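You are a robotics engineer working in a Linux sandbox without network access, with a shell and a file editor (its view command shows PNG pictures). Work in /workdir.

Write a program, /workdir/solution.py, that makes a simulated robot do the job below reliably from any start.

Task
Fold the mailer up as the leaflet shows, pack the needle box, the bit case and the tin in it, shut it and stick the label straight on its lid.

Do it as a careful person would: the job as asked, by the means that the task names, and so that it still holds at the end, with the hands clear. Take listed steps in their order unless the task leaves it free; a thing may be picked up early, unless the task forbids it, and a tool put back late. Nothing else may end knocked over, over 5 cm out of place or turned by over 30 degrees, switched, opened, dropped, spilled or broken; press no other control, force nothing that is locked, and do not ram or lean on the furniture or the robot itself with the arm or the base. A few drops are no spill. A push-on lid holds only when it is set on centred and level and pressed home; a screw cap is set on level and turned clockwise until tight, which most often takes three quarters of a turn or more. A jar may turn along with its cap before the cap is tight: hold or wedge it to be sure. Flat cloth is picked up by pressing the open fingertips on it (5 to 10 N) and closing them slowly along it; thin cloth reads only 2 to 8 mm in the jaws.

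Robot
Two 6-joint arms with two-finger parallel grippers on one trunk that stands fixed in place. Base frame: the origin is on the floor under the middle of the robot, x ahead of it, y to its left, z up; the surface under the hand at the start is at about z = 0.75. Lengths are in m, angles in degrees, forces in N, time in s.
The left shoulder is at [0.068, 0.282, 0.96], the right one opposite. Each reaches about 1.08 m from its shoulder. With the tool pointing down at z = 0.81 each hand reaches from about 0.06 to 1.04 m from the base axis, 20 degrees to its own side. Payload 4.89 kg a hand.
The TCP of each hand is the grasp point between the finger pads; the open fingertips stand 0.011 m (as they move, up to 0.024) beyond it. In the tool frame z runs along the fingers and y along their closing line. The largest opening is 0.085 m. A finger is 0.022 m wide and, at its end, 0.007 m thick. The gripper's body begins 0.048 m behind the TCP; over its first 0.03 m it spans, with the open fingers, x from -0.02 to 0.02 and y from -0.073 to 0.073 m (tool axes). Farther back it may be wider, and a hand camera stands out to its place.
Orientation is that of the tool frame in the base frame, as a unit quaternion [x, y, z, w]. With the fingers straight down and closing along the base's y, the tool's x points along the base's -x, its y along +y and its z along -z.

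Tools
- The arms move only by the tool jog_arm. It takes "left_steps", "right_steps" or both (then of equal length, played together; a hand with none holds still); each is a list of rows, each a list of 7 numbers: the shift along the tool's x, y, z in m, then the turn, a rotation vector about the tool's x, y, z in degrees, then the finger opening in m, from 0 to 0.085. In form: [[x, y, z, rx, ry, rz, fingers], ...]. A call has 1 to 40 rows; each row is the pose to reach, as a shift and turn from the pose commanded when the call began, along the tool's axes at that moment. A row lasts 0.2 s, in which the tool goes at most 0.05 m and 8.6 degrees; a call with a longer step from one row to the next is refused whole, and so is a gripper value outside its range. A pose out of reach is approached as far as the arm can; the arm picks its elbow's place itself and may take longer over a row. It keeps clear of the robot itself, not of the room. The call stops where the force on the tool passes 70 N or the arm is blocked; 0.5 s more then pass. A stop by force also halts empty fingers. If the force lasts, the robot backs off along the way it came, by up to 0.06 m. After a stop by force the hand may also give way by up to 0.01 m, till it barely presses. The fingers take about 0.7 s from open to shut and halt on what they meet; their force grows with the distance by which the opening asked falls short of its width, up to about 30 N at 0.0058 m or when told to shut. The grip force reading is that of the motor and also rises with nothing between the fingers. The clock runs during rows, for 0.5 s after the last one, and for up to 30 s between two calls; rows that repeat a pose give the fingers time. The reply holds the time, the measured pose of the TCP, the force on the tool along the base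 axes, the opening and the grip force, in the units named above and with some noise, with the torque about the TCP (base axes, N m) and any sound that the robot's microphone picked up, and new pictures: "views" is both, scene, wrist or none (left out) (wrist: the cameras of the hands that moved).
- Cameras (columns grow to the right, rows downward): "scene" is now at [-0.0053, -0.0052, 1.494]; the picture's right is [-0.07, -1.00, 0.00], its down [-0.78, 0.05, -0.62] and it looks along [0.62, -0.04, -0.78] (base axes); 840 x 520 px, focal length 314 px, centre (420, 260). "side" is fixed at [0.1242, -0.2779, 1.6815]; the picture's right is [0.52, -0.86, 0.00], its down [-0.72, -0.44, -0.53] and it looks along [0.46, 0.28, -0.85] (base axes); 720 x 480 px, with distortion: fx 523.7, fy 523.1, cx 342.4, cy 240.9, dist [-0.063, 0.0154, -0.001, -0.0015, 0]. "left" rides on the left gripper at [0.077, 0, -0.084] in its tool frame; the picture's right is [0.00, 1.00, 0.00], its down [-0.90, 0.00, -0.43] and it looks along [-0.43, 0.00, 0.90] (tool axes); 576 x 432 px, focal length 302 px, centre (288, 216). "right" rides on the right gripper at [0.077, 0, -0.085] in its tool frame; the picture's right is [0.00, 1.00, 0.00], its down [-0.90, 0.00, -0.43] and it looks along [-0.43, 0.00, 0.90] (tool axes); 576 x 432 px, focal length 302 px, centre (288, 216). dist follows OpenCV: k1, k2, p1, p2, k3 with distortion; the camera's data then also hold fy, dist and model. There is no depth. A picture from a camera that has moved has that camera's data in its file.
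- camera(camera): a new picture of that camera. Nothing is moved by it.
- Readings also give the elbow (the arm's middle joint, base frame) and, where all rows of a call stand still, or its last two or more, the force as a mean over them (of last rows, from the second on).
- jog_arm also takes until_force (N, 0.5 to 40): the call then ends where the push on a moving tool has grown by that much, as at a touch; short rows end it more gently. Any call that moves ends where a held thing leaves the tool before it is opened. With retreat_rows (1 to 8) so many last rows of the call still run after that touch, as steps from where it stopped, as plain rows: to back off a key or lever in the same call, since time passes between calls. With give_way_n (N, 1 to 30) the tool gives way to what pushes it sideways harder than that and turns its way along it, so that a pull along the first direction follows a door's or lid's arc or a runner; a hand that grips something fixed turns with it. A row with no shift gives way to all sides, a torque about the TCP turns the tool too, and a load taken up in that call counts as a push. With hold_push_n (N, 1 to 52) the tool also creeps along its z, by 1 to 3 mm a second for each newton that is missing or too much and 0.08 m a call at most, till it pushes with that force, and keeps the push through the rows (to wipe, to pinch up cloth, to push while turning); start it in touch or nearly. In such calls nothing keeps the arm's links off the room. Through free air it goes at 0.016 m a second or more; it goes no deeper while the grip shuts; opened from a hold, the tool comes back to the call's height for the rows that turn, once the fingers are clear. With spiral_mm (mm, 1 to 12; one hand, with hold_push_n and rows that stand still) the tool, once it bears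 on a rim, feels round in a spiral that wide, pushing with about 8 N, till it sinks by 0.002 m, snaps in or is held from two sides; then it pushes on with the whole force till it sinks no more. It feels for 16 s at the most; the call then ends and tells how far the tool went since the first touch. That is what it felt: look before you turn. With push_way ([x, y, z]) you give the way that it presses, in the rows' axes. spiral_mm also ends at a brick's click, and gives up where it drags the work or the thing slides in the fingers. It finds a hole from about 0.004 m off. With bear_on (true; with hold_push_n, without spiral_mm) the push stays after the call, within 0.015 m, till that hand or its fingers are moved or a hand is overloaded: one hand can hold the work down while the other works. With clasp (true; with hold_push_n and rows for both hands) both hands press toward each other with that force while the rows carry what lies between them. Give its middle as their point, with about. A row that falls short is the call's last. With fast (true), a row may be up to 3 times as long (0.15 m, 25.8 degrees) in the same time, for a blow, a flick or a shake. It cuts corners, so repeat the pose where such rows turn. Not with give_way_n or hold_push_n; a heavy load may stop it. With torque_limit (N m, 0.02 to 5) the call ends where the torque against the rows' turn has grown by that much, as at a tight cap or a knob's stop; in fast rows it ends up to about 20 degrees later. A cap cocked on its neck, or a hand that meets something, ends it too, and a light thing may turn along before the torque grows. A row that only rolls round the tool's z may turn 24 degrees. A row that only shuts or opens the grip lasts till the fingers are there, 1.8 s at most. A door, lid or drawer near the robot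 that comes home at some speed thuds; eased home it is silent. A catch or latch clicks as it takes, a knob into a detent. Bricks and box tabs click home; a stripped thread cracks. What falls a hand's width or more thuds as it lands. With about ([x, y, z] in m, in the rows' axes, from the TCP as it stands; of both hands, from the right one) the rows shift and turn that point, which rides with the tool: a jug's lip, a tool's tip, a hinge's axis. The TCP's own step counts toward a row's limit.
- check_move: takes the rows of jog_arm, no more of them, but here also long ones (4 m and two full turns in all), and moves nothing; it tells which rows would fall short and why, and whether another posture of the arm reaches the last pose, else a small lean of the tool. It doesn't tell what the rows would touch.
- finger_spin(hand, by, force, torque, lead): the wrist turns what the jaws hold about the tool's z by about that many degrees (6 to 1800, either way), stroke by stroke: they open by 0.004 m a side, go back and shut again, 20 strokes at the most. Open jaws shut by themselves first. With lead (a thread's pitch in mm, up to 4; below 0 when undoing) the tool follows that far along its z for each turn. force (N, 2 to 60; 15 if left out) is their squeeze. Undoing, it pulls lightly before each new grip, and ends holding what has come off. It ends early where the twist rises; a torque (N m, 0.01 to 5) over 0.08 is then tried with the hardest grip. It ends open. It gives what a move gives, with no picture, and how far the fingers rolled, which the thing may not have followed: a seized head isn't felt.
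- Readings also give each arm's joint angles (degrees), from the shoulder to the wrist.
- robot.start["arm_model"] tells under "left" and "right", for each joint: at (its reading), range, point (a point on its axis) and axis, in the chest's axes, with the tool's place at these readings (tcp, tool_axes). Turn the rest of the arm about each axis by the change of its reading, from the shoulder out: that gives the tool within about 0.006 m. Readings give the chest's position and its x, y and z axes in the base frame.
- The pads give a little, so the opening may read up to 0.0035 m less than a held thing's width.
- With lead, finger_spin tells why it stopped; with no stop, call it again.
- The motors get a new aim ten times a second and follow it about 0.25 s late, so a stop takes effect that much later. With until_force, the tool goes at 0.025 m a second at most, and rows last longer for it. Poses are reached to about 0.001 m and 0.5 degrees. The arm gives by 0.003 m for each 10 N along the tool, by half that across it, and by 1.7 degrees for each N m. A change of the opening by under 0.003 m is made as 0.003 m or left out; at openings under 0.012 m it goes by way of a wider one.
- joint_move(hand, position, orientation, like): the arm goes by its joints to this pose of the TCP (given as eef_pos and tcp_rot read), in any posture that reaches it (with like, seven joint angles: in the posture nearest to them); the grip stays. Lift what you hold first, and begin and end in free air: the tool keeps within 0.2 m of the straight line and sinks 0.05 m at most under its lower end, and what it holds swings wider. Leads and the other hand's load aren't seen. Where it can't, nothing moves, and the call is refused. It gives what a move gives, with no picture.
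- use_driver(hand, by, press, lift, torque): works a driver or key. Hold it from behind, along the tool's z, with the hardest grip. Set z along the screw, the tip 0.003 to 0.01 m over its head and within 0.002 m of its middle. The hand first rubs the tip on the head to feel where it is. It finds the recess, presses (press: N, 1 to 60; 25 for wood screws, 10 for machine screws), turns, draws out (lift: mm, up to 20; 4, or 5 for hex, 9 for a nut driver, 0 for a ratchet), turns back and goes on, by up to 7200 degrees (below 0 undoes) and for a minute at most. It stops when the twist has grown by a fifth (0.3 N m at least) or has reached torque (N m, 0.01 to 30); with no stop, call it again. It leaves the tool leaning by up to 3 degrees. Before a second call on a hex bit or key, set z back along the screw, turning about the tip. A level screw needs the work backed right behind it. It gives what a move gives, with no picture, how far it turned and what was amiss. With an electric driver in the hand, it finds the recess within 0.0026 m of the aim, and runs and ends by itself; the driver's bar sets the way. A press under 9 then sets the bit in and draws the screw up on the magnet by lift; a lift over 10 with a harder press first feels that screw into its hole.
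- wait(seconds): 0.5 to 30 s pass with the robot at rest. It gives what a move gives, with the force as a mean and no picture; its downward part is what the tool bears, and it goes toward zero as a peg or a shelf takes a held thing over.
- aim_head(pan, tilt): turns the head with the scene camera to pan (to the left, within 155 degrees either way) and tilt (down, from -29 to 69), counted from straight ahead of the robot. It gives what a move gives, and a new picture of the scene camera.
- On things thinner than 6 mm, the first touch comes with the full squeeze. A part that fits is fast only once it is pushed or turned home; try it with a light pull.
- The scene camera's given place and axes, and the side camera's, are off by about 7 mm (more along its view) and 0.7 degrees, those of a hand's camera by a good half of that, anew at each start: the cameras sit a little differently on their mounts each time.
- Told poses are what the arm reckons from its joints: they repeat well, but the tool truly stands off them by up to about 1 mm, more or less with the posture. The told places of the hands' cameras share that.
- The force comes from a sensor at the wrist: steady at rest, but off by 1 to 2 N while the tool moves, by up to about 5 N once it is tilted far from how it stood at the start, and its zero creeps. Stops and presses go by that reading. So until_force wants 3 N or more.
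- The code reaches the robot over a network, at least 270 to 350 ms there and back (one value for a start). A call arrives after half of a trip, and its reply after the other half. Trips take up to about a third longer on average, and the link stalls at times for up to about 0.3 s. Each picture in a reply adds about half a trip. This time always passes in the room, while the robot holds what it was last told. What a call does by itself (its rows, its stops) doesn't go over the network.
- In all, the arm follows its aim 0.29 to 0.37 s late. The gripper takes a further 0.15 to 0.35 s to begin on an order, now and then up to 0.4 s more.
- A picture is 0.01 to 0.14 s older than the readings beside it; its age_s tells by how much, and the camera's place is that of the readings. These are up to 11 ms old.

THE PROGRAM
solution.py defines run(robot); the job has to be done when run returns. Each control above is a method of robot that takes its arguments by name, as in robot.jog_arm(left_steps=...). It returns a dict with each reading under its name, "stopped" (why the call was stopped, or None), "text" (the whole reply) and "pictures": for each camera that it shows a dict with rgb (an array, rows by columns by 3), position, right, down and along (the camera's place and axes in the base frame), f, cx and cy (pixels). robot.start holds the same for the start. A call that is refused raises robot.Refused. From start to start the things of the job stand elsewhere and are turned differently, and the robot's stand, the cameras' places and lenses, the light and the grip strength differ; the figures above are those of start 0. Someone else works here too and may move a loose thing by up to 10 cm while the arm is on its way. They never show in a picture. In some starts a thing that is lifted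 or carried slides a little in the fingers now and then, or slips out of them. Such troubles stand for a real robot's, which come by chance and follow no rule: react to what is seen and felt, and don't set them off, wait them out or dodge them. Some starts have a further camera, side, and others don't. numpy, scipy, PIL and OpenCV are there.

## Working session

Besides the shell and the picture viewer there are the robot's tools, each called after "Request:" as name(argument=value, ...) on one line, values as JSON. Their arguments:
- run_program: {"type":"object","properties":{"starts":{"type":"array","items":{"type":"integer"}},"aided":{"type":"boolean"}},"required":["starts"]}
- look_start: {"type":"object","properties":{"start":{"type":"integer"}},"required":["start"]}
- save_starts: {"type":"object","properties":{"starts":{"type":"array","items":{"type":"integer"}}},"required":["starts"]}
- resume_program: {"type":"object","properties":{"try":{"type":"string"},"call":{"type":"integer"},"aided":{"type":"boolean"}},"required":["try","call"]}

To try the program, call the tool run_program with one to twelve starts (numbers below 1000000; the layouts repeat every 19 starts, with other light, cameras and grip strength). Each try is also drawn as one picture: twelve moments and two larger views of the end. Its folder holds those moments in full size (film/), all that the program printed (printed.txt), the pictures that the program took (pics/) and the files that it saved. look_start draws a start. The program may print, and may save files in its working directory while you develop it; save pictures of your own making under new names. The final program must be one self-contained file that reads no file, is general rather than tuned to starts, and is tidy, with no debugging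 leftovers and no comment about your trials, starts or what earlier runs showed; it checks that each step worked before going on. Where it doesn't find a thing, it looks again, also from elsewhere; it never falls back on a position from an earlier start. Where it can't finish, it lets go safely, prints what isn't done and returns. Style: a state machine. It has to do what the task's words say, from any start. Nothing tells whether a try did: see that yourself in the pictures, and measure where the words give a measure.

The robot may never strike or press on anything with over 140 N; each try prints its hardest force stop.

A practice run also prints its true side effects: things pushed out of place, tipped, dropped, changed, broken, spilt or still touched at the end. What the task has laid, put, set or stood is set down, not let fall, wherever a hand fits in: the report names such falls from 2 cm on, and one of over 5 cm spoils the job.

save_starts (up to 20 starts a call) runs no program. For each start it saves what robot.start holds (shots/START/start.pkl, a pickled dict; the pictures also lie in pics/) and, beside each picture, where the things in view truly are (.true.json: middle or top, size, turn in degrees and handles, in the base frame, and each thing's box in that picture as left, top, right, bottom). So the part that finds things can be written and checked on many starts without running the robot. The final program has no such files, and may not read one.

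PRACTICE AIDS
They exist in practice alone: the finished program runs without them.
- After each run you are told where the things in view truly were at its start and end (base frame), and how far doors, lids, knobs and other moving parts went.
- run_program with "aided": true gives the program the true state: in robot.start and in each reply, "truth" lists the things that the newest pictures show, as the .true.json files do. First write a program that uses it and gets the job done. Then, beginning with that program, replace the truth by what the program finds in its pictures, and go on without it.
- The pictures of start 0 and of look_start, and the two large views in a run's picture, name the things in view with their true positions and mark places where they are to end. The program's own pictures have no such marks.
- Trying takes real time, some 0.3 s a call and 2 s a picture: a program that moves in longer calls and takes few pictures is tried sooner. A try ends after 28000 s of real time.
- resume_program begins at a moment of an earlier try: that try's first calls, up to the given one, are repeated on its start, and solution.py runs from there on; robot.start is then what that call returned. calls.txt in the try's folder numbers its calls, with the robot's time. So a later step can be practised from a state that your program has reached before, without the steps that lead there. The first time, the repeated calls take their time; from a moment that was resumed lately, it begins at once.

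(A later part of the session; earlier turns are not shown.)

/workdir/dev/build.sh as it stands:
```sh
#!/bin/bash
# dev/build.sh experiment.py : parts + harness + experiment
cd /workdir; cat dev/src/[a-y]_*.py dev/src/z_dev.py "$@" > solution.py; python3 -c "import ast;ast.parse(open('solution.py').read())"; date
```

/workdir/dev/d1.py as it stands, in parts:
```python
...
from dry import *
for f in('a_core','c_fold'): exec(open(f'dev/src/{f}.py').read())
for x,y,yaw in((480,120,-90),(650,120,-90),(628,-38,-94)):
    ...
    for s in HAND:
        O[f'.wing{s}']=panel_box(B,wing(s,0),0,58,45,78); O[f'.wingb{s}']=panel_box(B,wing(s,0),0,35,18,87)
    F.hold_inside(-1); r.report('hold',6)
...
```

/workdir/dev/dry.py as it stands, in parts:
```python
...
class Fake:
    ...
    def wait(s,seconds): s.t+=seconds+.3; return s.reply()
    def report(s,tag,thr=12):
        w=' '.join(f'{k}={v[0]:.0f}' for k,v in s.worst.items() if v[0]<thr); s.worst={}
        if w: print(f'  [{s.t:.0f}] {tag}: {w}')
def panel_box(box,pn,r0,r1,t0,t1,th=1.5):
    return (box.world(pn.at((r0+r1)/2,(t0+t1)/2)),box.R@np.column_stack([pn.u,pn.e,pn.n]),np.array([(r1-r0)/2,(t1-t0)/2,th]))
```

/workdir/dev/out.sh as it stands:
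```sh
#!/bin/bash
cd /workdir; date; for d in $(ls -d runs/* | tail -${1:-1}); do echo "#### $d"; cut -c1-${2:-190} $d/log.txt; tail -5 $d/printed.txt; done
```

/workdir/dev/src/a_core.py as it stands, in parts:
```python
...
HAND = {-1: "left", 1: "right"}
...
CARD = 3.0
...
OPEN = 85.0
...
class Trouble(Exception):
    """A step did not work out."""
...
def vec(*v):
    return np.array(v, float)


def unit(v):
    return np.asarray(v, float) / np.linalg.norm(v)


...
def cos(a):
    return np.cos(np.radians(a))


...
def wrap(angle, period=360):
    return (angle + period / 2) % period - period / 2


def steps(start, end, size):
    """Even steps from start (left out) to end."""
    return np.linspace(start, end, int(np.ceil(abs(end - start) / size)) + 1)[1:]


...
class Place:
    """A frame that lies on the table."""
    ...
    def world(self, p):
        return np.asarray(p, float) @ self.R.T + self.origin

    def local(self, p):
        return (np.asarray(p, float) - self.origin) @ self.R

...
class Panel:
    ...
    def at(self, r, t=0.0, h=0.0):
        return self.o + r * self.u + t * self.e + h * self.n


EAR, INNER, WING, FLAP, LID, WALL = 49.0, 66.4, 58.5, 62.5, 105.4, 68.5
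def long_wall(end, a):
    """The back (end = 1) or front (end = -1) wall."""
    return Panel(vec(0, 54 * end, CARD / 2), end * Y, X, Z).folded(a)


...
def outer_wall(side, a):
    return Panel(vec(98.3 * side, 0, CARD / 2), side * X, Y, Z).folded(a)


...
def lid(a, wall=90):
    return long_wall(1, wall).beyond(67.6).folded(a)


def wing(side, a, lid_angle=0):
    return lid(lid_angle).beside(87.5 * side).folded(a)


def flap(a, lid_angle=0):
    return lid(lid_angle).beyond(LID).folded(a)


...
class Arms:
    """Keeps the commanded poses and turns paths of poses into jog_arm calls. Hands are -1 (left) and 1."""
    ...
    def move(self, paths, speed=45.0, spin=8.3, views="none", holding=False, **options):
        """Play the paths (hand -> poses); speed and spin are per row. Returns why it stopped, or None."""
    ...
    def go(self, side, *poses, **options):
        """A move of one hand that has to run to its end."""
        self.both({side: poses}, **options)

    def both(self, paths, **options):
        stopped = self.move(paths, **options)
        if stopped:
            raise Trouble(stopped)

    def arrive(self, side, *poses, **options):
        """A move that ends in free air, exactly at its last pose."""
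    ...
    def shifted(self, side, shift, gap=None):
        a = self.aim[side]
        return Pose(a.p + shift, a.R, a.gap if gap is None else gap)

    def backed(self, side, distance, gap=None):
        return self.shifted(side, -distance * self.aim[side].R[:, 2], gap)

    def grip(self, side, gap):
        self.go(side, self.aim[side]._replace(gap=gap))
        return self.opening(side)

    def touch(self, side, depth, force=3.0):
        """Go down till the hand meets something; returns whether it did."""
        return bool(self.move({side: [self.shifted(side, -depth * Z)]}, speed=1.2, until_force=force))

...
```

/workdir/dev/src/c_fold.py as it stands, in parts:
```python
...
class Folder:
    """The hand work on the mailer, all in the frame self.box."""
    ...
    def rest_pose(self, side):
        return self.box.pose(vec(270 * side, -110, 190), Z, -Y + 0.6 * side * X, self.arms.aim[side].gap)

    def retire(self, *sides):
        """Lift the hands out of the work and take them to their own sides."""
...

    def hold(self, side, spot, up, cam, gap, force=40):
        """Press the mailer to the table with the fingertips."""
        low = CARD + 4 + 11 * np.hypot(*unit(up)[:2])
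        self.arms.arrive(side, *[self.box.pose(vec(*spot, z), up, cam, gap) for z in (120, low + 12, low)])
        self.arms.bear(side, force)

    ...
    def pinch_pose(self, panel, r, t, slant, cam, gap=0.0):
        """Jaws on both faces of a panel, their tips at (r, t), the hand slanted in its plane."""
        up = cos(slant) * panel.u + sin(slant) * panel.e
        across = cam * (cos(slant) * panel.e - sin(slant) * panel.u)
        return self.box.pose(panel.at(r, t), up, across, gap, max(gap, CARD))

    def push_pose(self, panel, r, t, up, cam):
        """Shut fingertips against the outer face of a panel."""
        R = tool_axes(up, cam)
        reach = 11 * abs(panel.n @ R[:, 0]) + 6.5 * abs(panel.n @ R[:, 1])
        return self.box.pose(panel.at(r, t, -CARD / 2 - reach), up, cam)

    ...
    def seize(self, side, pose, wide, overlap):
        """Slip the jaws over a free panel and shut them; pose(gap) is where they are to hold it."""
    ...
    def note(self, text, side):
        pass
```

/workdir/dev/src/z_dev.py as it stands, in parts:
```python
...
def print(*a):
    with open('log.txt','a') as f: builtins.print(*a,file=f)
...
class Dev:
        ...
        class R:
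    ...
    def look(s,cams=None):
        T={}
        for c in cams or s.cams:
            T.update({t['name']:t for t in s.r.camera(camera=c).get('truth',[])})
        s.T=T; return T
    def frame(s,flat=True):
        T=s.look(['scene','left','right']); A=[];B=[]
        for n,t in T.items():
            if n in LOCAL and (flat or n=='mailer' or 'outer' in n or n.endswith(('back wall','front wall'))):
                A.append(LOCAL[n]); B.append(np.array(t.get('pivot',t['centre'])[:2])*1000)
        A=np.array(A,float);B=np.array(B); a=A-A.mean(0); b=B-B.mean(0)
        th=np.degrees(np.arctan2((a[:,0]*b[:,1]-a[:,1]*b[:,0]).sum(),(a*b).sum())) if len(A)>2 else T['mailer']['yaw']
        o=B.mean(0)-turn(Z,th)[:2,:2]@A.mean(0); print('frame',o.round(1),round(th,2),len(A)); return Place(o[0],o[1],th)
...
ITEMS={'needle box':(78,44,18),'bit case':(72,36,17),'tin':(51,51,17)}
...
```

```bash
cd /workdir
python3 - <<'E'
s=open('dev/src/c_fold.py').read()
s=s.replace('''    def hold(self, side, spot, up, cam, gap, force=40):
        """Press the mailer to the table with the fingertips."""
        low = CARD + 4 + 11 * np.hypot(*unit(up)[:2])''','''    def hold(self, side, spot, up, cam, gap, force=40, height=CARD):
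        """Press the mailer to the table with the fingertips."""
        low = height + 4 + 11 * np.hypot(*unit(up)[:2])''')
open('dev/src/c_fold.py','w').write(s)
E
cat > dev/src/d_pack.py <<'E'

    # packing

    def pick(self, item, width):
        """Take a thing (a Place whose x runs along it) across its width with the left hand."""
        arms, cam = self.arms, -X * np.sign(item.R[0, 0] or 1)
        wide = min(width + 26, OPEN)
        arms.arrive(-1, item.pose(vec(0, 0, 70), Z, cam, wide), item.pose(vec(0, 0, 28), Z, cam, wide, width))
        arms.go(-1, item.pose(vec(0, 0, 4), Z, cam, wide, width), until_force=8)
        if abs(arms.grip(-1, 0) - width + 1) > 5:
            raise Trouble("the thing is not between the jaws")
        self.note("picked", -1)

    def put_in(self, x, y, width):
        arms = self.arms

        def pose(z, x=x):
            return self.box.pose(vec(x, y, z), Z, -Y, 0, width)

        arms.go(-1, arms.shifted(-1, 25 * Z), pose(30, -215), pose(88, -165), pose(88), pose(32), holding=True, speed=30)
        arms.move({-1: [pose(12)]}, holding=True, until_force=6)
        arms.move({-1: [pose(3)]}, speed=1.5, holding=True, until_force=3)
        self.note("set", -1)
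        arms.grip(-1, width + 5)
        arms.go(-1, arms.shifted(-1, 26 * Z), speed=12)

    def push_aside(self, start, end, y):
        """Shove a thing along the floor of the box with shut fingers."""
        def pose(x, z):
            return self.box.pose(vec(x, y, z), Z, -Y)

        arms = self.arms
        arms.go(-1, *[pose(start, 34)] * 4)
        arms.go(-1, pose(start, 8), until_force=6)
        arms.go(-1, pose(end, 8), pose(end, 8), speed=4)
        self.note("pushed", -1)
        arms.go(-1, pose((start + end) / 2, 10), pose((start + end) / 2, 100), pose(-200, 100))

    # shutting

    def hold_packed(self, side):
        self.hold(side, (0, 0), vec(0.3 * side, -0.5, 1), -Y, 0, 30, CARD + 17)

    def fold_flap(self, side):
        arms = self.arms

        def pose(a, gap=0.0):
            return self.pinch_pose(flap(a), 33, 54 * side, 72 * side, -side, gap)

        self.seize(side, lambda gap: pose(0, gap), 40, 32)
        arms.go(side, *map(pose, steps(0, 108, 7)))
        self.note("flap", side)
        arms.go(side, *map(pose, steps(108, 60, 8)), *[pose(60, 30)] * 3)
        arms.go(side, arms.backed(side, 60))
        self.note("flap done", side)

    def fold_wing(self, side):
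        def pose(a):
            return self.push_pose(wing(side, a), 40, 42, vec(0.8 * side, 0.35 * min(0, cos(a + 20)), 0.6), -Y)

        arms, first = self.arms, pose(-16)
        arms.arrive(side, first._replace(p=first.p + self.box.R @ vec(70 * side, 0, 25)), first)
        for a0, a1 in ((-16, 45), (45, 100), (100, 140), (140, 170)):
            arms.go(side, *map(pose, steps(a0, a1, 8)))
            self.note(f"wing {a1}", side)
        arms.wait(3)
        arms.go(side, *map(pose, steps(170, 60, 14)))
        arms.go(side, arms.shifted(side, self.box.R @ vec(60 * side, 0, 40)))
        self.note("wing done", side)

    def shut_lid(self, side):
        """One hand leads the lid down by its front crease; the other tucks the flap in behind the front wall."""
        arms = self.arms

        def lead(a, squeeze=0.0):
            corner = lid(a).at(LID + 1.5 - squeeze, 35 * side, -CARD / 2)
            return self.box.pose(corner + np.interp(a, (30, 80), (3, 12)) * Y, vec(0.2 * side, 0, 1), side * X)

        def tuck(a, bent):
            return self.push_pose(flap(bent, a), np.interp(a, (45, 66), (40, 26)), -35 * side, vec(-0.5 * side, -0.6, 0.62), -side * X)

        arms.arrive(side, lead(0, -75), lead(0, -14))
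        arms.touch(side, 18)
        self.note("on lid", side)
        for a0, a1 in ((0, 15), (15, 30), (30, 44)):
            arms.go(side, *[lead(a, np.interp(a, (25, 44), (3, 0))) for a in steps(a0, a1, 2.5)])
            self.note(f"lid {a1}", side)
        first = tuck(44, 35)
        arms.arrive(-side, first._replace(p=first.p + self.box.R @ vec(-60 * side, -40, 30)), first)
        arms.go(-side, *[tuck(44, b) for b in steps(35, 116, 6)])
        self.note("flap in", -side)
        path = steps(44, 66, 2)
        arms.both({side: [lead(a) for a in path], -side: [tuck(a, np.interp(a, (58, 66), (116, 108))) for a in path]})
        self.note("lid 66", -side)
        arms.go(-side, arms.backed(-side, 70))
        self.note("tucker off", -side)
        arms.go(side, *map(lead, steps(66, 86, 2.5)))
        self.note("lid 86", side)
        arms.touch(side, 22, 8)
        self.note("lid home", side)
        arms.wait(10)
        self.note("waited", side)
        arms.go(side, arms.shifted(side, 60 * Z), speed=10)
        self.note("lid free", side)
E
cat > dev/d2.py <<'E'
import sys; sys.path.insert(0,'dev')
from dry import *
exec(''.join(open(f'dev/src/{f}.py').read() for f in('a_core','c_fold','d_pack')))
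for x,y,yaw in((480,120,-90),(650,120,-90),(632,-37,-94)):
    print('##',x,y); r=Fake(); A=Arms(r); F=Folder(A); F.box=B=Place(x,y,yaw)
    O=r.obst; O['leaflet']=(B.world((0,420,130)),B.R,vec(300,50,130))
    def lidset(a,f,w):
        O['.lid']=panel_box(B,lid(a),0,105,-87,87); O['.flap']=panel_box(B,flap(f,a),0,62,-82,82)
        for s in HAND: O[f'.wing{s}']=panel_box(B,wing(s,w[s],a),0,58,45,78); O[f'.wingb{s}']=panel_box(B,wing(s,w[s],a),0,35,18,87)
    F.note=lambda t,s:r.report(t,6)
    A.both({s:[F.rest_pose(s)] for s in HAND})
    O['front']=panel_box(B,long_wall(-1,90),0,68,-95,95); O['back']=panel_box(B,long_wall(1,90),0,68,-95,95)
    for s in HAND: O[f'side{s}']=panel_box(B,outer_wall(s,90),0,70,-54,54,8.5)
    for s in HAND: O[f'side{s}']=(B.world((95*s,0,35.5)),B.R,vec(5,54,35.5))
    lidset(0,0,{-1:0,1:0})
    for w,px,py,p in((44,-22,2,(14,-25.5)),(51,19,12,(-20,18)),(36,-3,2,None)):
        r.held=w; F.pick(Place(x+50,y+470,0),w); F.put_in(px,py,w); r.held=0
        if p: F.push_aside(*p,py)
    r.held=3; F.hold_packed(-1); r.report('hold',6); del O['.flap']; F.fold_flap(1); lidset(0,60,{-1:0,1:0}); del O['.wing1'],O['.wingb1']
    F.fold_wing(1); lidset(0,60,{-1:0,1:92}); F.retire(-1,1); r.report('retire',6); F.hold_packed(1); r.report('hold',6);  del O['.wing-1'],O['.wingb-1']; F.fold_wing(-1); lidset(0,60,{-1:92,1:92}); F.retire(-1,1); r.report('retire',6)
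    for k in [k for k in O if k[0]=='.']: del O[k]
    F.shut_lid(-1); print(r.t)
E
python3 dev/d2.py
```

```text
## 480 120
  [37] set: l:.lid=1 l:.flap=-1
  [45] pushed: l:.lid=1 l:.flap=-2
  [52] picked: l:.lid=2 l:.flap=-2
  [79] flap: rlim=2 rtable=-21
  [83] flap done: rtable=-7
  [93] wing 170: r:.flap=-6
  [100] wing done: r:.flap=1
  [120] wing 170: l:.flap=-6
  [127] wing done: l:.flap=1
  [160] lid home: l:front=4
  [172] lid free: l:front=4
172.39999999999918
## 650 120
  [36] set: l:.lid=1 l:.flap=-1
  [45] pushed: l:.lid=1 l:.flap=-2
  [52] picked: l:.lid=2 l:.flap=-2
  [78] flap: rtable=-21
  [82] flap done: rtable=-7
  [93] wing 170: r:.flap=-6
  [100] wing done: r:.flap=1
  [120] wing 170: l:.flap=-6
  [127] wing done: l:.flap=1
  [160] lid home: l:front=4
  [172] lid free: l:front=4
171.9999999999992
## 632 -37
  [36] set: l:.lid=1 l:.flap=-1
  [44] pushed: l:.lid=1 l:.flap=-2
  [51] picked: l:.lid=2 l:.flap=-1
  [78] flap: rlim=4 rtable=-16
  [82] flap done: rsing=3 rtable=-5
  [93] wing 170: r:.flap=-6
  [100] wing done: r:.flap=1
  [119] wing 170: l:.flap=-6
  [126] wing done: l:.flap=1
  [159] lid home: l:front=4
  [172] lid free: l:front=4
171.7999999999992
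```

```bash
cd /workdir && python3 - <<'E'
s=open('dev/src/d_pack.py').read()
a=s.index('    def fold_flap('); b=s.index('    def fold_wing(')
s=s[:a]+s[b:]
s=s.replace('''    def shut_lid(''','''    def fold_flap(self, side):
        """Press on the flap's edge and lead it down along its arc."""
        def pose(a, squeeze):
            edge = flap(a).at(FLAP - squeeze, 35 * side, -CARD / 2)
            return self.box.pose(edge + np.interp(a, (0, 80, 110), (-1, 3, -2)) * Y, vec(0.2 * side, 0, 1), -Y)

        arms = self.arms
        arms.arrive(side, pose(0, -45), pose(0, -10))
        arms.touch(side, 16)
        self.note("on flap", side)
        for a0, a1 in ((0, 15), (15, 35), (35, 70), (70, 108)):
            arms.go(side, *[pose(a, np.interp(a, (0, 6, 30, 70), (2, 4, 4, 0))) for a in steps(a0, a1, 3.5)])
            self.note(f"flap {a1}", side)
        arms.go(side, arms.shifted(side, 65 * Z), speed=15)
        self.note("flap done", side)

    def shut_lid(''')
s=s.replace("vec(0.3 * side, -0.5, 1), -Y, 0, 30","vec(0.3 * side, -0.25, 1), -Y, 0, 30")
s=s.replace("item.pose(vec(0, 0, 70), Z, cam, wide), item.pose(vec(0, 0, 28), Z, cam, wide, width)","item.pose(vec(0, 0, 70), up, cam, wide), item.pose(vec(0, 0, 28), up, cam, wide, width)")
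s=s.replace("item.pose(vec(0, 0, 4), Z, cam, wide, width)","item.pose(vec(0, 0, 5), up, cam, wide, width)")
s=s.replace("wide = min(width + 26, OPEN)","up, wide = Z + 0.12 * cam, min(width + 26, OPEN)")
s=s.replace("self.box.pose(vec(x, y, z), Z, -Y, 0, width)","self.box.pose(vec(x, y, z), Z - 0.12 * Y, -Y, 0, width)")
s=s.replace("self.box.pose(vec(x, y, z), Z, -Y)","self.box.pose(vec(x, y, z), Z - 0.12 * Y, -Y)")
s=s.replace("pose(12)]}","pose(13)]}").replace("pose(3)]}","pose(4)]}").replace("pose(start, 8)","pose(start, 9)").replace("pose(end, 8)","pose(end, 9)")
s=s.replace("vec(0.8 * side, 0.35 * min(0, cos(a + 20)), 0.6)","vec(0.82 * side, 0.35 * min(0, cos(a + 20)), 0.57)")
open('dev/src/d_pack.py','w').write(s)
s=open('dev/d2.py').read()
s=s.replace("del O['.flap']; F.fold_flap(1); lidset(0,60,{-1:0,1:0}); ","").replace("lidset(0,60,","lidset(0,0,").replace("    F.shut_lid(-1)","    F.fold_flap(-1); F.shut_lid(-1)")
open('dev/d2.py','w').write(s)
E
python3 dev/d2.py
```

```text
## 480 120
  [160] lid home: l:front=4
  [172] lid free: l:front=4
172.39999999999918
## 650 120
  [160] lid home: l:front=4
  [172] lid free: l:front=4
171.9999999999992
## 632 -37
  [159] lid home: l:front=4
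  [172] lid free: l:front=4
171.79999999999922
```

```bash
cd /workdir && sed -n 312,318p runs/023_start15/calls.txt | tr '\n' ';'; cat > dev/e7.py <<'E'
def run(robot):
    A=Arms(robot); F=Folder(A); D=Dev(robot,A)
    def note(t,s):
        D.note(F.box,t,s)
        if t in('set','pushed'):
            D.look(['scene','left']); print('   ',[(n[:3],F.box.local(np.array(D.T[n]['centre'])*1000).round().tolist(),round(wrap(D.T[n]['yaw']-F.box.yaw-90,180))) for n in ITEMS if n in D.T and D.T[n]['centre'][1]<.2])
    F.note=note; F.box=Place(632,-37.3,-93.7)
    try:
        for c,w,px,py,p in(((571,600),44,-22,4,(14,-25.5)),((792,601),51,19,14,(-20,18)),((683,601),36,-3,2,None)):
            F.pick(Place(*c,0),w); F.put_in(px,py,w)
            if p: F.push_aside(*p,py)
        A.go(-1,A.shifted(-1,60*Z)); F.box=D.frame(False); F.box=Place(*F.box.origin[:2],-93.7)
        F.hold_packed(-1); F.fold_wing(1); F.retire(-1,1); F.hold_packed(1); F.fold_wing(-1); F.retire(-1,1)
        F.box=D.frame(False); F.box=Place(*F.box.origin[:2],-93.7)
        F.fold_flap(-1); F.shut_lid(-1); F.retire(-1,1); A.wait(20); F.note('end',1)
    except (Trouble,AssertionError) as e: print('TROUBLE',e)
E
dev/build.sh dev/e7.py
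```

```text
312 516.9 s jog_arm;313 518.2 s jog_arm;314 518.7 s camera;315 520.0 s jog_arm;316 521.2 s jog_arm;317 523.8 s jog_arm;318 524.1 s camera;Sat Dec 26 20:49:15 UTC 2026
```

Request:
resume_program(try="023_start15", call=317, aided=true)

```text
start 15: the program ran to its end; ended at 782 s after 136 calls; force stops 0; side effects: none; picture: runs/024_start15/film.png
truly, at the start (base frame, m): mailer middle [0.632, -0.062, 0.752], turned -87.0 degrees; needle box middle [0.61, 0.32, 0.759], turned -118.0 degrees; mailer inside top [0.636, -0.061, 0.753], turned -87.0 degrees; bit case middle [0.772, 0.245, 0.758], turned 95.0 degrees; tin middle [0.741, 0.143, 0.758], turned 146.0 degrees; label middle [0.805, -0.351, 0.826], turned -92.0 degrees; mailer right inner wall middle [0.645, -0.268, 0.752], turned to -0.0 degrees (shut 90.0, open 0.0); mailer right wall top middle [0.643, -0.231, 0.752], turned to -0.0 degrees (shut 90.0, open 0.0); mailer right outer wall middle [0.641, -0.194, 0.752], turned to 0.0 degrees (shut 90.0, open 0.0); mailer right front ear middle [0.553, -0.185, 0.752], turned to 0.0 degrees (shut 90.0, open 0.0); mailer right back ear middle [0.726, -0.175, 0.752], turned to -0.0 degrees (shut 90.0, open 0.0); mailer left inner wall middle [0.62, 0.145, 0.752], turned to -0.0 degrees (shut 90.0, open 0.0); mailer front wall middle [0.545, -0.067, 0.752], turned to -0.0 degrees (shut 90.0, open 0.0); mailer left wall top middle [0.622, 0.108, 0.752], turned to -0.0 degrees (shut 90.0, open 0.0); mailer right lid wing middle [0.813, -0.163, 0.751], turned to 0.0 degrees (shut 90.0, open 0.0); mailer back wall middle [0.72, -0.056, 0.752], turned to 0.0 degrees (shut 90.0, open 0.0)
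truly, at the end (base frame, m): mailer middle [0.64, -0.031, 0.751], turned -79.0 degrees; needle box middle [0.633, 0.03, 0.762], turned -169.0 degrees; mailer inside top [0.644, -0.03, 0.753], turned -79.0 degrees; bit case middle [0.642, -0.027, 0.761], turned -170.0 degrees; tin middle [0.664, -0.083, 0.761], turned 158.0 degrees; label middle [0.805, -0.351, 0.826], turned -92.0 degrees; mailer left lid wing middle [0.622, 0.053, 0.835], turned to 93.8 degrees (shut 90.0, open 0.0); mailer left wall top middle [0.623, 0.063, 0.82], turned to 85.6 degrees (shut 90.0, open 0.0); mailer left front ear middle [0.593, 0.057, 0.784], turned to 89.5 degrees (shut 90.0, open 0.0); mailer left outer wall middle [0.622, 0.066, 0.786], turned to 89.6 degrees (shut 90.0, open 0.0); mailer left inner wall middle [0.623, 0.059, 0.787], turned to 93.8 degrees (shut 90.0, open 0.0); mailer right lid wing middle [0.653, -0.114, 0.835], turned to 95.4 degrees (shut 90.0, open 0.0); mailer left back ear middle [0.652, 0.068, 0.784], turned to 89.5 degrees (shut 90.0, open 0.0); mailer right wall top middle [0.658, -0.124, 0.82], turned to 88.5 degrees (shut 90.0, open 0.0); mailer tuck flap middle [0.586, -0.041, 0.88], turned to 56.9 degrees (shut 90.0, open 0.0); mailer right outer wall middle [0.659, -0.127, 0.786], turned to 89.6 degrees (shut 90.0, open 0.0)
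truly, parts that move: mailer right inner wall turns from 90 (shut) to 0 (open) degrees: -0 at the start, -0 to 126.6 on the way, 90.9 at the end; mailer right wall top turns from 90 (shut) to 0 (open) degrees: -0 at the start, -0 to 90.2 on the way, 88.5 at the end; mailer right outer wall turns from 90 (shut) to 0 (open) degrees: 0 at the start, 0 to 90.4 on the way, 89.6 at the end; mailer right front ear turns from 90 (shut) to 0 (open) degrees: 0 at the start, 0 to 90 on the way, 89.5 at the end; mailer right back ear turns from 90 (shut) to 0 (open) degrees: -0 at the start, -0 to -0 on the way, -0 at the end; mailer left inner wall turns from 90 (shut) to 0 (open) degrees: -0 at the start, -0 to 137.4 on the way, 93.8 at the end; mailer front wall turns from 90 (shut) to 0 (open) degrees: -0 at the start, -0 to 89.6 on the way, 89.6 at the end; mailer left wall top turns from 90 (shut) to 0 (open) degrees: -0 at the start, -3 to 86.5 on the way, 85.6 at the end
```

```bash
cd /workdir && dev/out.sh 1
```

```text
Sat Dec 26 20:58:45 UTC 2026
#### runs/024_start15
[533] picked l[-632,-102,5] F[-1,0,0] g44 RWT=89 RFE=90 ROW=90 RIW=90 FW=89 BW=89
[543] set l[-21,4,8] F[0,1,1] g44 LIW=93 LOW=90 LBE=90 LFE=90 LWT=86
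    [('nee', [-22.0, 5.0, 12.0], 0)]
[555] pushed l[-26,4,10] F[0,0,0] g0
    [('nee', [-60.0, 4.0, 12.0], 1)]
[567] picked l[-647,118,4] F[-1,0,1] g50
[578] set l[20,15,7] F[-1,0,0] g50 L=-1
    [('nee', [-60.0, 4.0, 12.0], 1), ('tin', [20.0, 16.0, 12.0], -33)]
[589] pushed l[17,14,9] F[-1,0,0] g0
    [('nee', [-60.0, 4.0, 12.0], 1), ('tin', [54.0, 18.0, 11.0], -31)]
[602] picked l[-639,10,5] F[0,0,0] g36
[612] set l[-3,5,8] F[0,-1,0] g36
    [('nee', [-60.0, 4.0, 12.0], 1), ('bit', [-3.0, 5.0, 12.0], 1), ('tin', [54.0, 18.0, 11.0], -31)]
frame [632.7 -37.5] -93.7 4
[630] wing 45 r[124,34,111] F[2,3,0] g0 RLW=36 BW=91 L=6
[632] wing 100 r[86,13,110] F[3,2,1] g0 RLW=98
[635] wing 140 r[64,20,110] F[3,0,2] g0 RLW=136 L=-0
[638] wing 170 r[49,35,111] F[2,-1,2] g0 RLW=164 BW=89 L=-2
[646] wing done r[176,24,151] F[1,0,1] g0
[664] wing 45 l[-125,35,110] F[-1,2,-3] g0 LLW=35 BW=91 L=6
[667] wing 100 l[-86,14,111] F[-2,0,-2] g0 LLW=97
[670] wing 140 l[-65,21,111] F[-3,0,-2] g0 LLW=136
[672] wing 170 l[-51,35,111] F[-1,-2,-2] g0 LLW=162 BW=89 L=-2
[680] wing done l[-177,24,151] F[0,0,-2] g0 L=-1
frame [633.3 -37.7] -93.78 3
[692] on flap l[-35,55,236] F[0,0,1] g0 LLW=94 RLW=96
[695] flap 15 l[-35,41,235] F[2,0,7] g0 L=3
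[697] flap 35 l[-35,23,233] F[1,-2,17] g0 TF=4 L=7
[701] flap 70 l[-35,-2,199] F[0,-1,4] g0 M[-1, 1]y-0t4 TF=68 L=3
[704] flap 108 l[-35,-7,158] F[0,-2,2] g0 M[-1, 1]y-0t3 TF=109 L=2
[707] flap done l[-35,-8,221] F[-1,0,0] g0 TF=57
[715] on lid l[-35,59,172] F[0,0,2] g0 BW=90
[718] lid 15 l[-36,32,170] F[0,1,2] g0 M[-3, -9]y5t0 L=8 BW=91
[720] lid 30 l[-35,7,161] F[1,1,3] g0 M[-3, -9]y5t0 L=23
[723] lid 44 l[-35,-13,148] F[1,1,2] g0 M[-3, -10]y5t0 L=37
[732] flap in r[36,-41,111] F[1,-3,5] g0 M[-5, 3]y11t0 TF=102 L=41
[735] lid 66 r[35,-54,88] F[2,-2,3] g0 M[-7, 7]y15t0 TF=77 L=63
[737] tucker off r[70,-96,130] F[1,-1,3] g0 M[-7, 7]y15t0 TF=57
[740] lid 86 l[-34,-39,88] F[1,-2,22] g0 M[-7, 7]y15t0 L=78
[743] lid home l[-35,-39,90] F[0,2,3] g0 M[-7, 7]y15t0
[754] waited l[-35,-40,90] F[1,1,5] g0 M[-7, 6]y15t0 LLW=95
[756] lid free l[-36,-40,147] F[0,0,0] g0 M[-7, 6]y15t0 L=48 LLW=94
[781] end r[270,-110,189] F[0,0,-1] g0 M[-7, 6]y15t0
```

```bash
cd /workdir && ls dev dev/src runs && wc -l dev/src/*
```

```text
dev:
build.sh
d1.py
d2.py
dry.py
e1.py
e2.py
e3.py
e4.py
e5.py
e6.py
e7.py
grid.py
kin.py
lay.py
lib0.py
lib1.py
mk.sh
mont.py
out.sh
src
vis.py

dev/src:
a_core.py
c_fold.py
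d_pack.py
z_dev.py

runs:
002_start4
003_start4
004_start4
005_start10
005_start12
005_start15
005_start16
005_start4
005_start5
006_start12
006_start15
006_start16
006_start4
007_start12
007_start15
007_start4
008_start16
008_start4
009_start12
009_start15
009_start4
010_start15
010_start16
010_start4
010_start5
011_start15
011_start4
012_start15
013_start15
014_start15
015_start15
016_start15
017_start15
018_start15
019_start15
020_start15
021_start15
022_start15
023_start15
024_start15
  292 dev/src/a_core.py
  193 dev/src/c_fold.py
  107 dev/src/d_pack.py
   57 dev/src/z_dev.py
  649 total
```

```bash
cd /workdir && cat dev/src/a_core.py
```

```text
"""Fold a roll-end mailer, pack three things in it, shut it and label it.

Lengths are in mm and angles in degrees, except where a robot call wants metres.
The mailer's frame has its origin under the middle of the base panel, x along the
long side to the right, y toward the lid and z up.
"""
import re
from collections import namedtuple

import cv2
import numpy as np
from scipy import ndimage, optimize
from scipy.spatial.transform import Rotation

X, Y, Z = np.eye(3)
HAND = {-1: "left", 1: "right"}
TABLE = 750.0
CARD = 3.0
PAD = 8.0
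OPEN = 85.0

Pose = namedtuple("Pose", "p R gap")


class Trouble(Exception):
    """A step did not work out."""


# ---------------------------------------------------------------- geometry

def vec(*v):
    return np.array(v, float)


def unit(v):
    return np.asarray(v, float) / np.linalg.norm(v)


def sin(a):
    return np.sin(np.radians(a))


def cos(a):
    return np.cos(np.radians(a))


def turn(axis, angle):
    return Rotation.from_rotvec(unit(axis) * np.radians(angle)).as_matrix()


def angle_between(Ra, Rb):
    return np.degrees(Rotation.from_matrix(Ra.T @ Rb).magnitude())


def wrap(angle, period=360):
    return (angle + period / 2) % period - period / 2


def steps(start, end, size):
    """Even steps from start (left out) to end."""
    return np.linspace(start, end, int(np.ceil(abs(end - start) / size)) + 1)[1:]


def tool_axes(up, cam):
    """Tool frame whose wrist lies toward up and whose camera lies toward cam."""
    z = -unit(up)
    x = unit(cam - z * (cam @ z))
    return np.column_stack([x, np.cross(z, x), z])


def tip_length(gap):
    """How far the fingertips stand beyond the TCP at this opening."""
    return np.sqrt(57.5 ** 2 - (gap / 2 - 5.7) ** 2) - 33.0


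class Place:
    """A frame that lies on the table."""

    def __init__(self, x, y, yaw, z=TABLE):
        self.origin, self.yaw, self.R = vec(x, y, z), yaw, turn(Z, yaw)

    def world(self, p):
        return np.asarray(p, float) @ self.R.T + self.origin

    def local(self, p):
        return (np.asarray(p, float) - self.origin) @ self.R

    def pose(self, tip, up, cam, gap=0.0, width=None):
        """Hand pose with the middle of the fingertips at tip; width is what the jaws really span."""
        R = self.R @ tool_axes(np.asarray(up, float), np.asarray(cam, float))
        return Pose(self.world(tip) - R[:, 2] * tip_length(gap if width is None else width), R, gap)


class Panel:
    """A panel's middle plane: o on its hinge, u outward from it, e along it, n the way it folds."""

    def __init__(self, o, u, e, n):
        self.o, self.u, self.e, self.n = o, u, e, n

    def folded(self, a):
        return Panel(self.o, cos(a) * self.u + sin(a) * self.n, self.e, cos(a) * self.n - sin(a) * self.u)

    def beyond(self, r):
        return Panel(self.o + r * self.u, self.u, self.e, self.n)

    def beside(self, t):
        return Panel(self.o + t * self.e, np.sign(t) * self.e, self.u, self.n)

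    def at(self, r, t=0.0, h=0.0):
        return self.o + r * self.u + t * self.e + h * self.n


EAR, INNER, WING, FLAP, LID, WALL = 49.0, 66.4, 58.5, 62.5, 105.4, 68.5


def long_wall(end, a):
    """The back (end = 1) or front (end = -1) wall."""
    return Panel(vec(0, 54 * end, CARD / 2), end * Y, X, Z).folded(a)


def ear(side, end, wall, a):
    return long_wall(end, wall).beside(95 * side).folded(a)


def outer_wall(side, a):
    return Panel(vec(98.3 * side, 0, CARD / 2), side * X, Y, Z).folded(a)


def inner_wall(side, outer, roll):
    return outer_wall(side, outer).beyond(68.1).folded(roll / 2).beyond(6.7).folded(roll / 2)


def lid(a, wall=90):
    return long_wall(1, wall).beyond(67.6).folded(a)


def wing(side, a, lid_angle=0):
    return lid(lid_angle).beside(87.5 * side).folded(a)


def flap(a, lid_angle=0):
    return lid(lid_angle).beyond(LID).folded(a)


# ---------------------------------------------------------------- arms

def wrist_of(side, p, R):
    """Arm's stretch (shoulder to wrist), the wrist's bend and its roll for a tool pose."""
    z = R[:, 2]
    d = p - 242 * z - vec(60, -420 * side, 960)
    azimuth = np.degrees(np.arctan2(d[1], d[0]) - side * np.arcsin(min(1, 134 / np.hypot(d[0], d[1]))))
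    normal = vec(-sin(azimuth), cos(azimuth), 0)
    axis = unit(np.cross(z, normal))
    stretch = np.linalg.norm(d - 100 * axis - 134 * side * normal)
    bend = np.degrees(np.arccos(np.clip(side * z @ normal, -1, 1)))
    roll = np.degrees(np.arctan2(np.cross(R[:, 0], axis) @ z, -axis @ R[:, 0]))
    return stretch, bend, roll


class Arms:
    """Keeps the commanded poses and turns paths of poses into jog_arm calls. Hands are -1 (left) and 1."""

    def __init__(self, robot):
        self.robot, self.reply = robot, robot.start
        self.aim = {side: self.measured(side) for side in HAND}
        self.bearing, self.clicks = set(), 0

    def measured(self, side):
        name = HAND[side]
        return Pose(1000 * np.array(self.reply[name + "_eef_pos"]),
                    Rotation.from_quat(self.reply[name + "_tcp_rot"]).as_matrix(), self.opening(side))

    def opening(self, side):
        return float(np.clip(1000 * self.reply[HAND[side] + "_finger_gap"], 0, OPEN))

    def force(self, side):
        return np.array(self.reply[HAND[side] + "_contact_force"])

    def tip(self, side):
        pose = self.measured(side)
        return pose.p + pose.R[:, 2] * tip_length(pose.gap)

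    def resync(self, side):
        self.aim[side] = self.measured(side)._replace(gap=self.aim[side].gap)

    def rows(self, side, poses, speed, spin):
        """Fill in the rows between the poses; the wrist rolls within its range, not by the short way."""
        out, a = [], self.aim[side]
        for b in poses:
            swing = np.cross(a.R[:, 2], b.R[:, 2])
            tilt = np.degrees(np.arctan2(np.linalg.norm(swing), a.R[:, 2] @ b.R[:, 2]))
            swing = swing if tilt > 1e-6 else X
            rest = (turn(swing, tilt) @ a.R).T @ b.R
            roll = np.degrees(np.arctan2(rest[1, 0], rest[0, 0]))
            wanted = wrist_of(side, b.p, b.R)[2] - wrist_of(side, a.p, a.R)[2]
            if abs(roll) > 20:
                roll += 360 * round((wanted - roll) / 360)
            n = int(max(1, np.ceil(np.linalg.norm(b.p - a.p) / speed), np.ceil(np.hypot(tilt, roll) / spin)))
            for t in np.arange(1, n + 1) / n:
                out.append(Pose(a.p + t * (b.p - a.p), turn(swing, t * tilt) @ a.R @ turn(Z, t * roll), b.gap))
            a = b
        return out

    def move(self, paths, speed=45.0, spin=8.3, views="none", holding=False, **options):
        """Play the paths (hand -> poses); speed and spin are per row. Returns why it stopped, or None."""
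        for _ in range(12):
            rows = {side: self.rows(side, poses, speed, spin) for side, poses in paths.items()}
            count = max(map(len, rows.values()))
            rows = {side: r + [r[-1]] * (count - len(r)) for side, r in rows.items()}
            done = min(count, 40)
            for side, poses in rows.items():
                a = self.aim[side]
                options[HAND[side] + "_steps"] = [
                    [*(a.R.T @ (b.p - a.p) / 1000).tolist(),
                     *np.degrees(Rotation.from_matrix(a.R.T @ b.R).as_rotvec()).tolist(), float(b.gap) / 1000]
                    for b in poses[:done]]
            self.reply = self.robot.jog_arm(views=views if done == count else "none", **options)
            self.listen()
            stopped = self.reply["stopped"]
            row = re.search(r"row (\d+)", stopped or "")
            reached = min(int(row.group(1)), done) if row else done
            for side, poses in rows.items():
                self.aim[side] = poses[reached - 1]
                if stopped or self.lag(side) > 20:
                    self.resync(side)
            brushed = stopped and "left the tool" in stopped and not holding
            if not brushed and (stopped or done == count):
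                break
            paths = {side: poses[reached - bool(brushed):] for side, poses in rows.items()}
        return stopped

    def lag(self, side):
        pose, aim = self.measured(side), self.aim[side]
        return max(np.linalg.norm(pose.p - aim.p), 2 * angle_between(pose.R, aim.R))

    def go(self, side, *poses, **options):
        """A move of one hand that has to run to its end."""
        self.both({side: poses}, **options)

    def both(self, paths, **options):
        stopped = self.move(paths, **options)
        if stopped:
            raise Trouble(stopped)

    def arrive(self, side, *poses, **options):
        """A move that ends in free air, exactly at its last pose."""
        self.go(side, *poses, **options)
        if self.lag(side) > 1.5:
            self.resync(side)
        if np.linalg.norm(self.aim[side].p - poses[-1].p) > 1e-6:
            self.go(side, poses[-1], **options)
            if self.lag(side) > 4 or np.linalg.norm(self.aim[side].p - poses[-1].p) > 1e-6:
                raise Trouble(f"the {HAND[side]} hand does not get to its place")

    def shifted(self, side, shift, gap=None):
        a = self.aim[side]
        return Pose(a.p + shift, a.R, a.gap if gap is None else gap)

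    def backed(self, side, distance, gap=None):
        return self.shifted(side, -distance * self.aim[side].R[:, 2], gap)

    def grip(self, side, gap):
        self.go(side, self.aim[side]._replace(gap=gap))
        return self.opening(side)

    def touch(self, side, depth, force=3.0):
        """Go down till the hand meets something; returns whether it did."""
        return bool(self.move({side: [self.shifted(side, -depth * Z)]}, speed=1.2, until_force=force))

    def bear(self, side, force):
        """Press down and keep pressing."""
        down = self.aim[side].R.T @ -Z
        self.bearing.add(side)
        self.go(side, *[self.aim[side]] * 6, hold_push_n=force, bear_on=True, push_way=down.tolist())
        self.resync(side)
        if self.force(side)[2] < force / 2:
            raise Trouble("the holding hand finds nothing to press on")

    def unbear(self, side):
        if side in self.bearing:
            self.bearing.remove(side)
            self.resync(side)
            self.move({side: [self.shifted(side, 28 * Z)]})
            self.resync(side)

    def wait(self, seconds):
        self.reply = self.robot.wait(seconds=seconds)
        self.listen()

    def listen(self):
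        self.clicks += str(self.reply.get("heard")).count("click")
```

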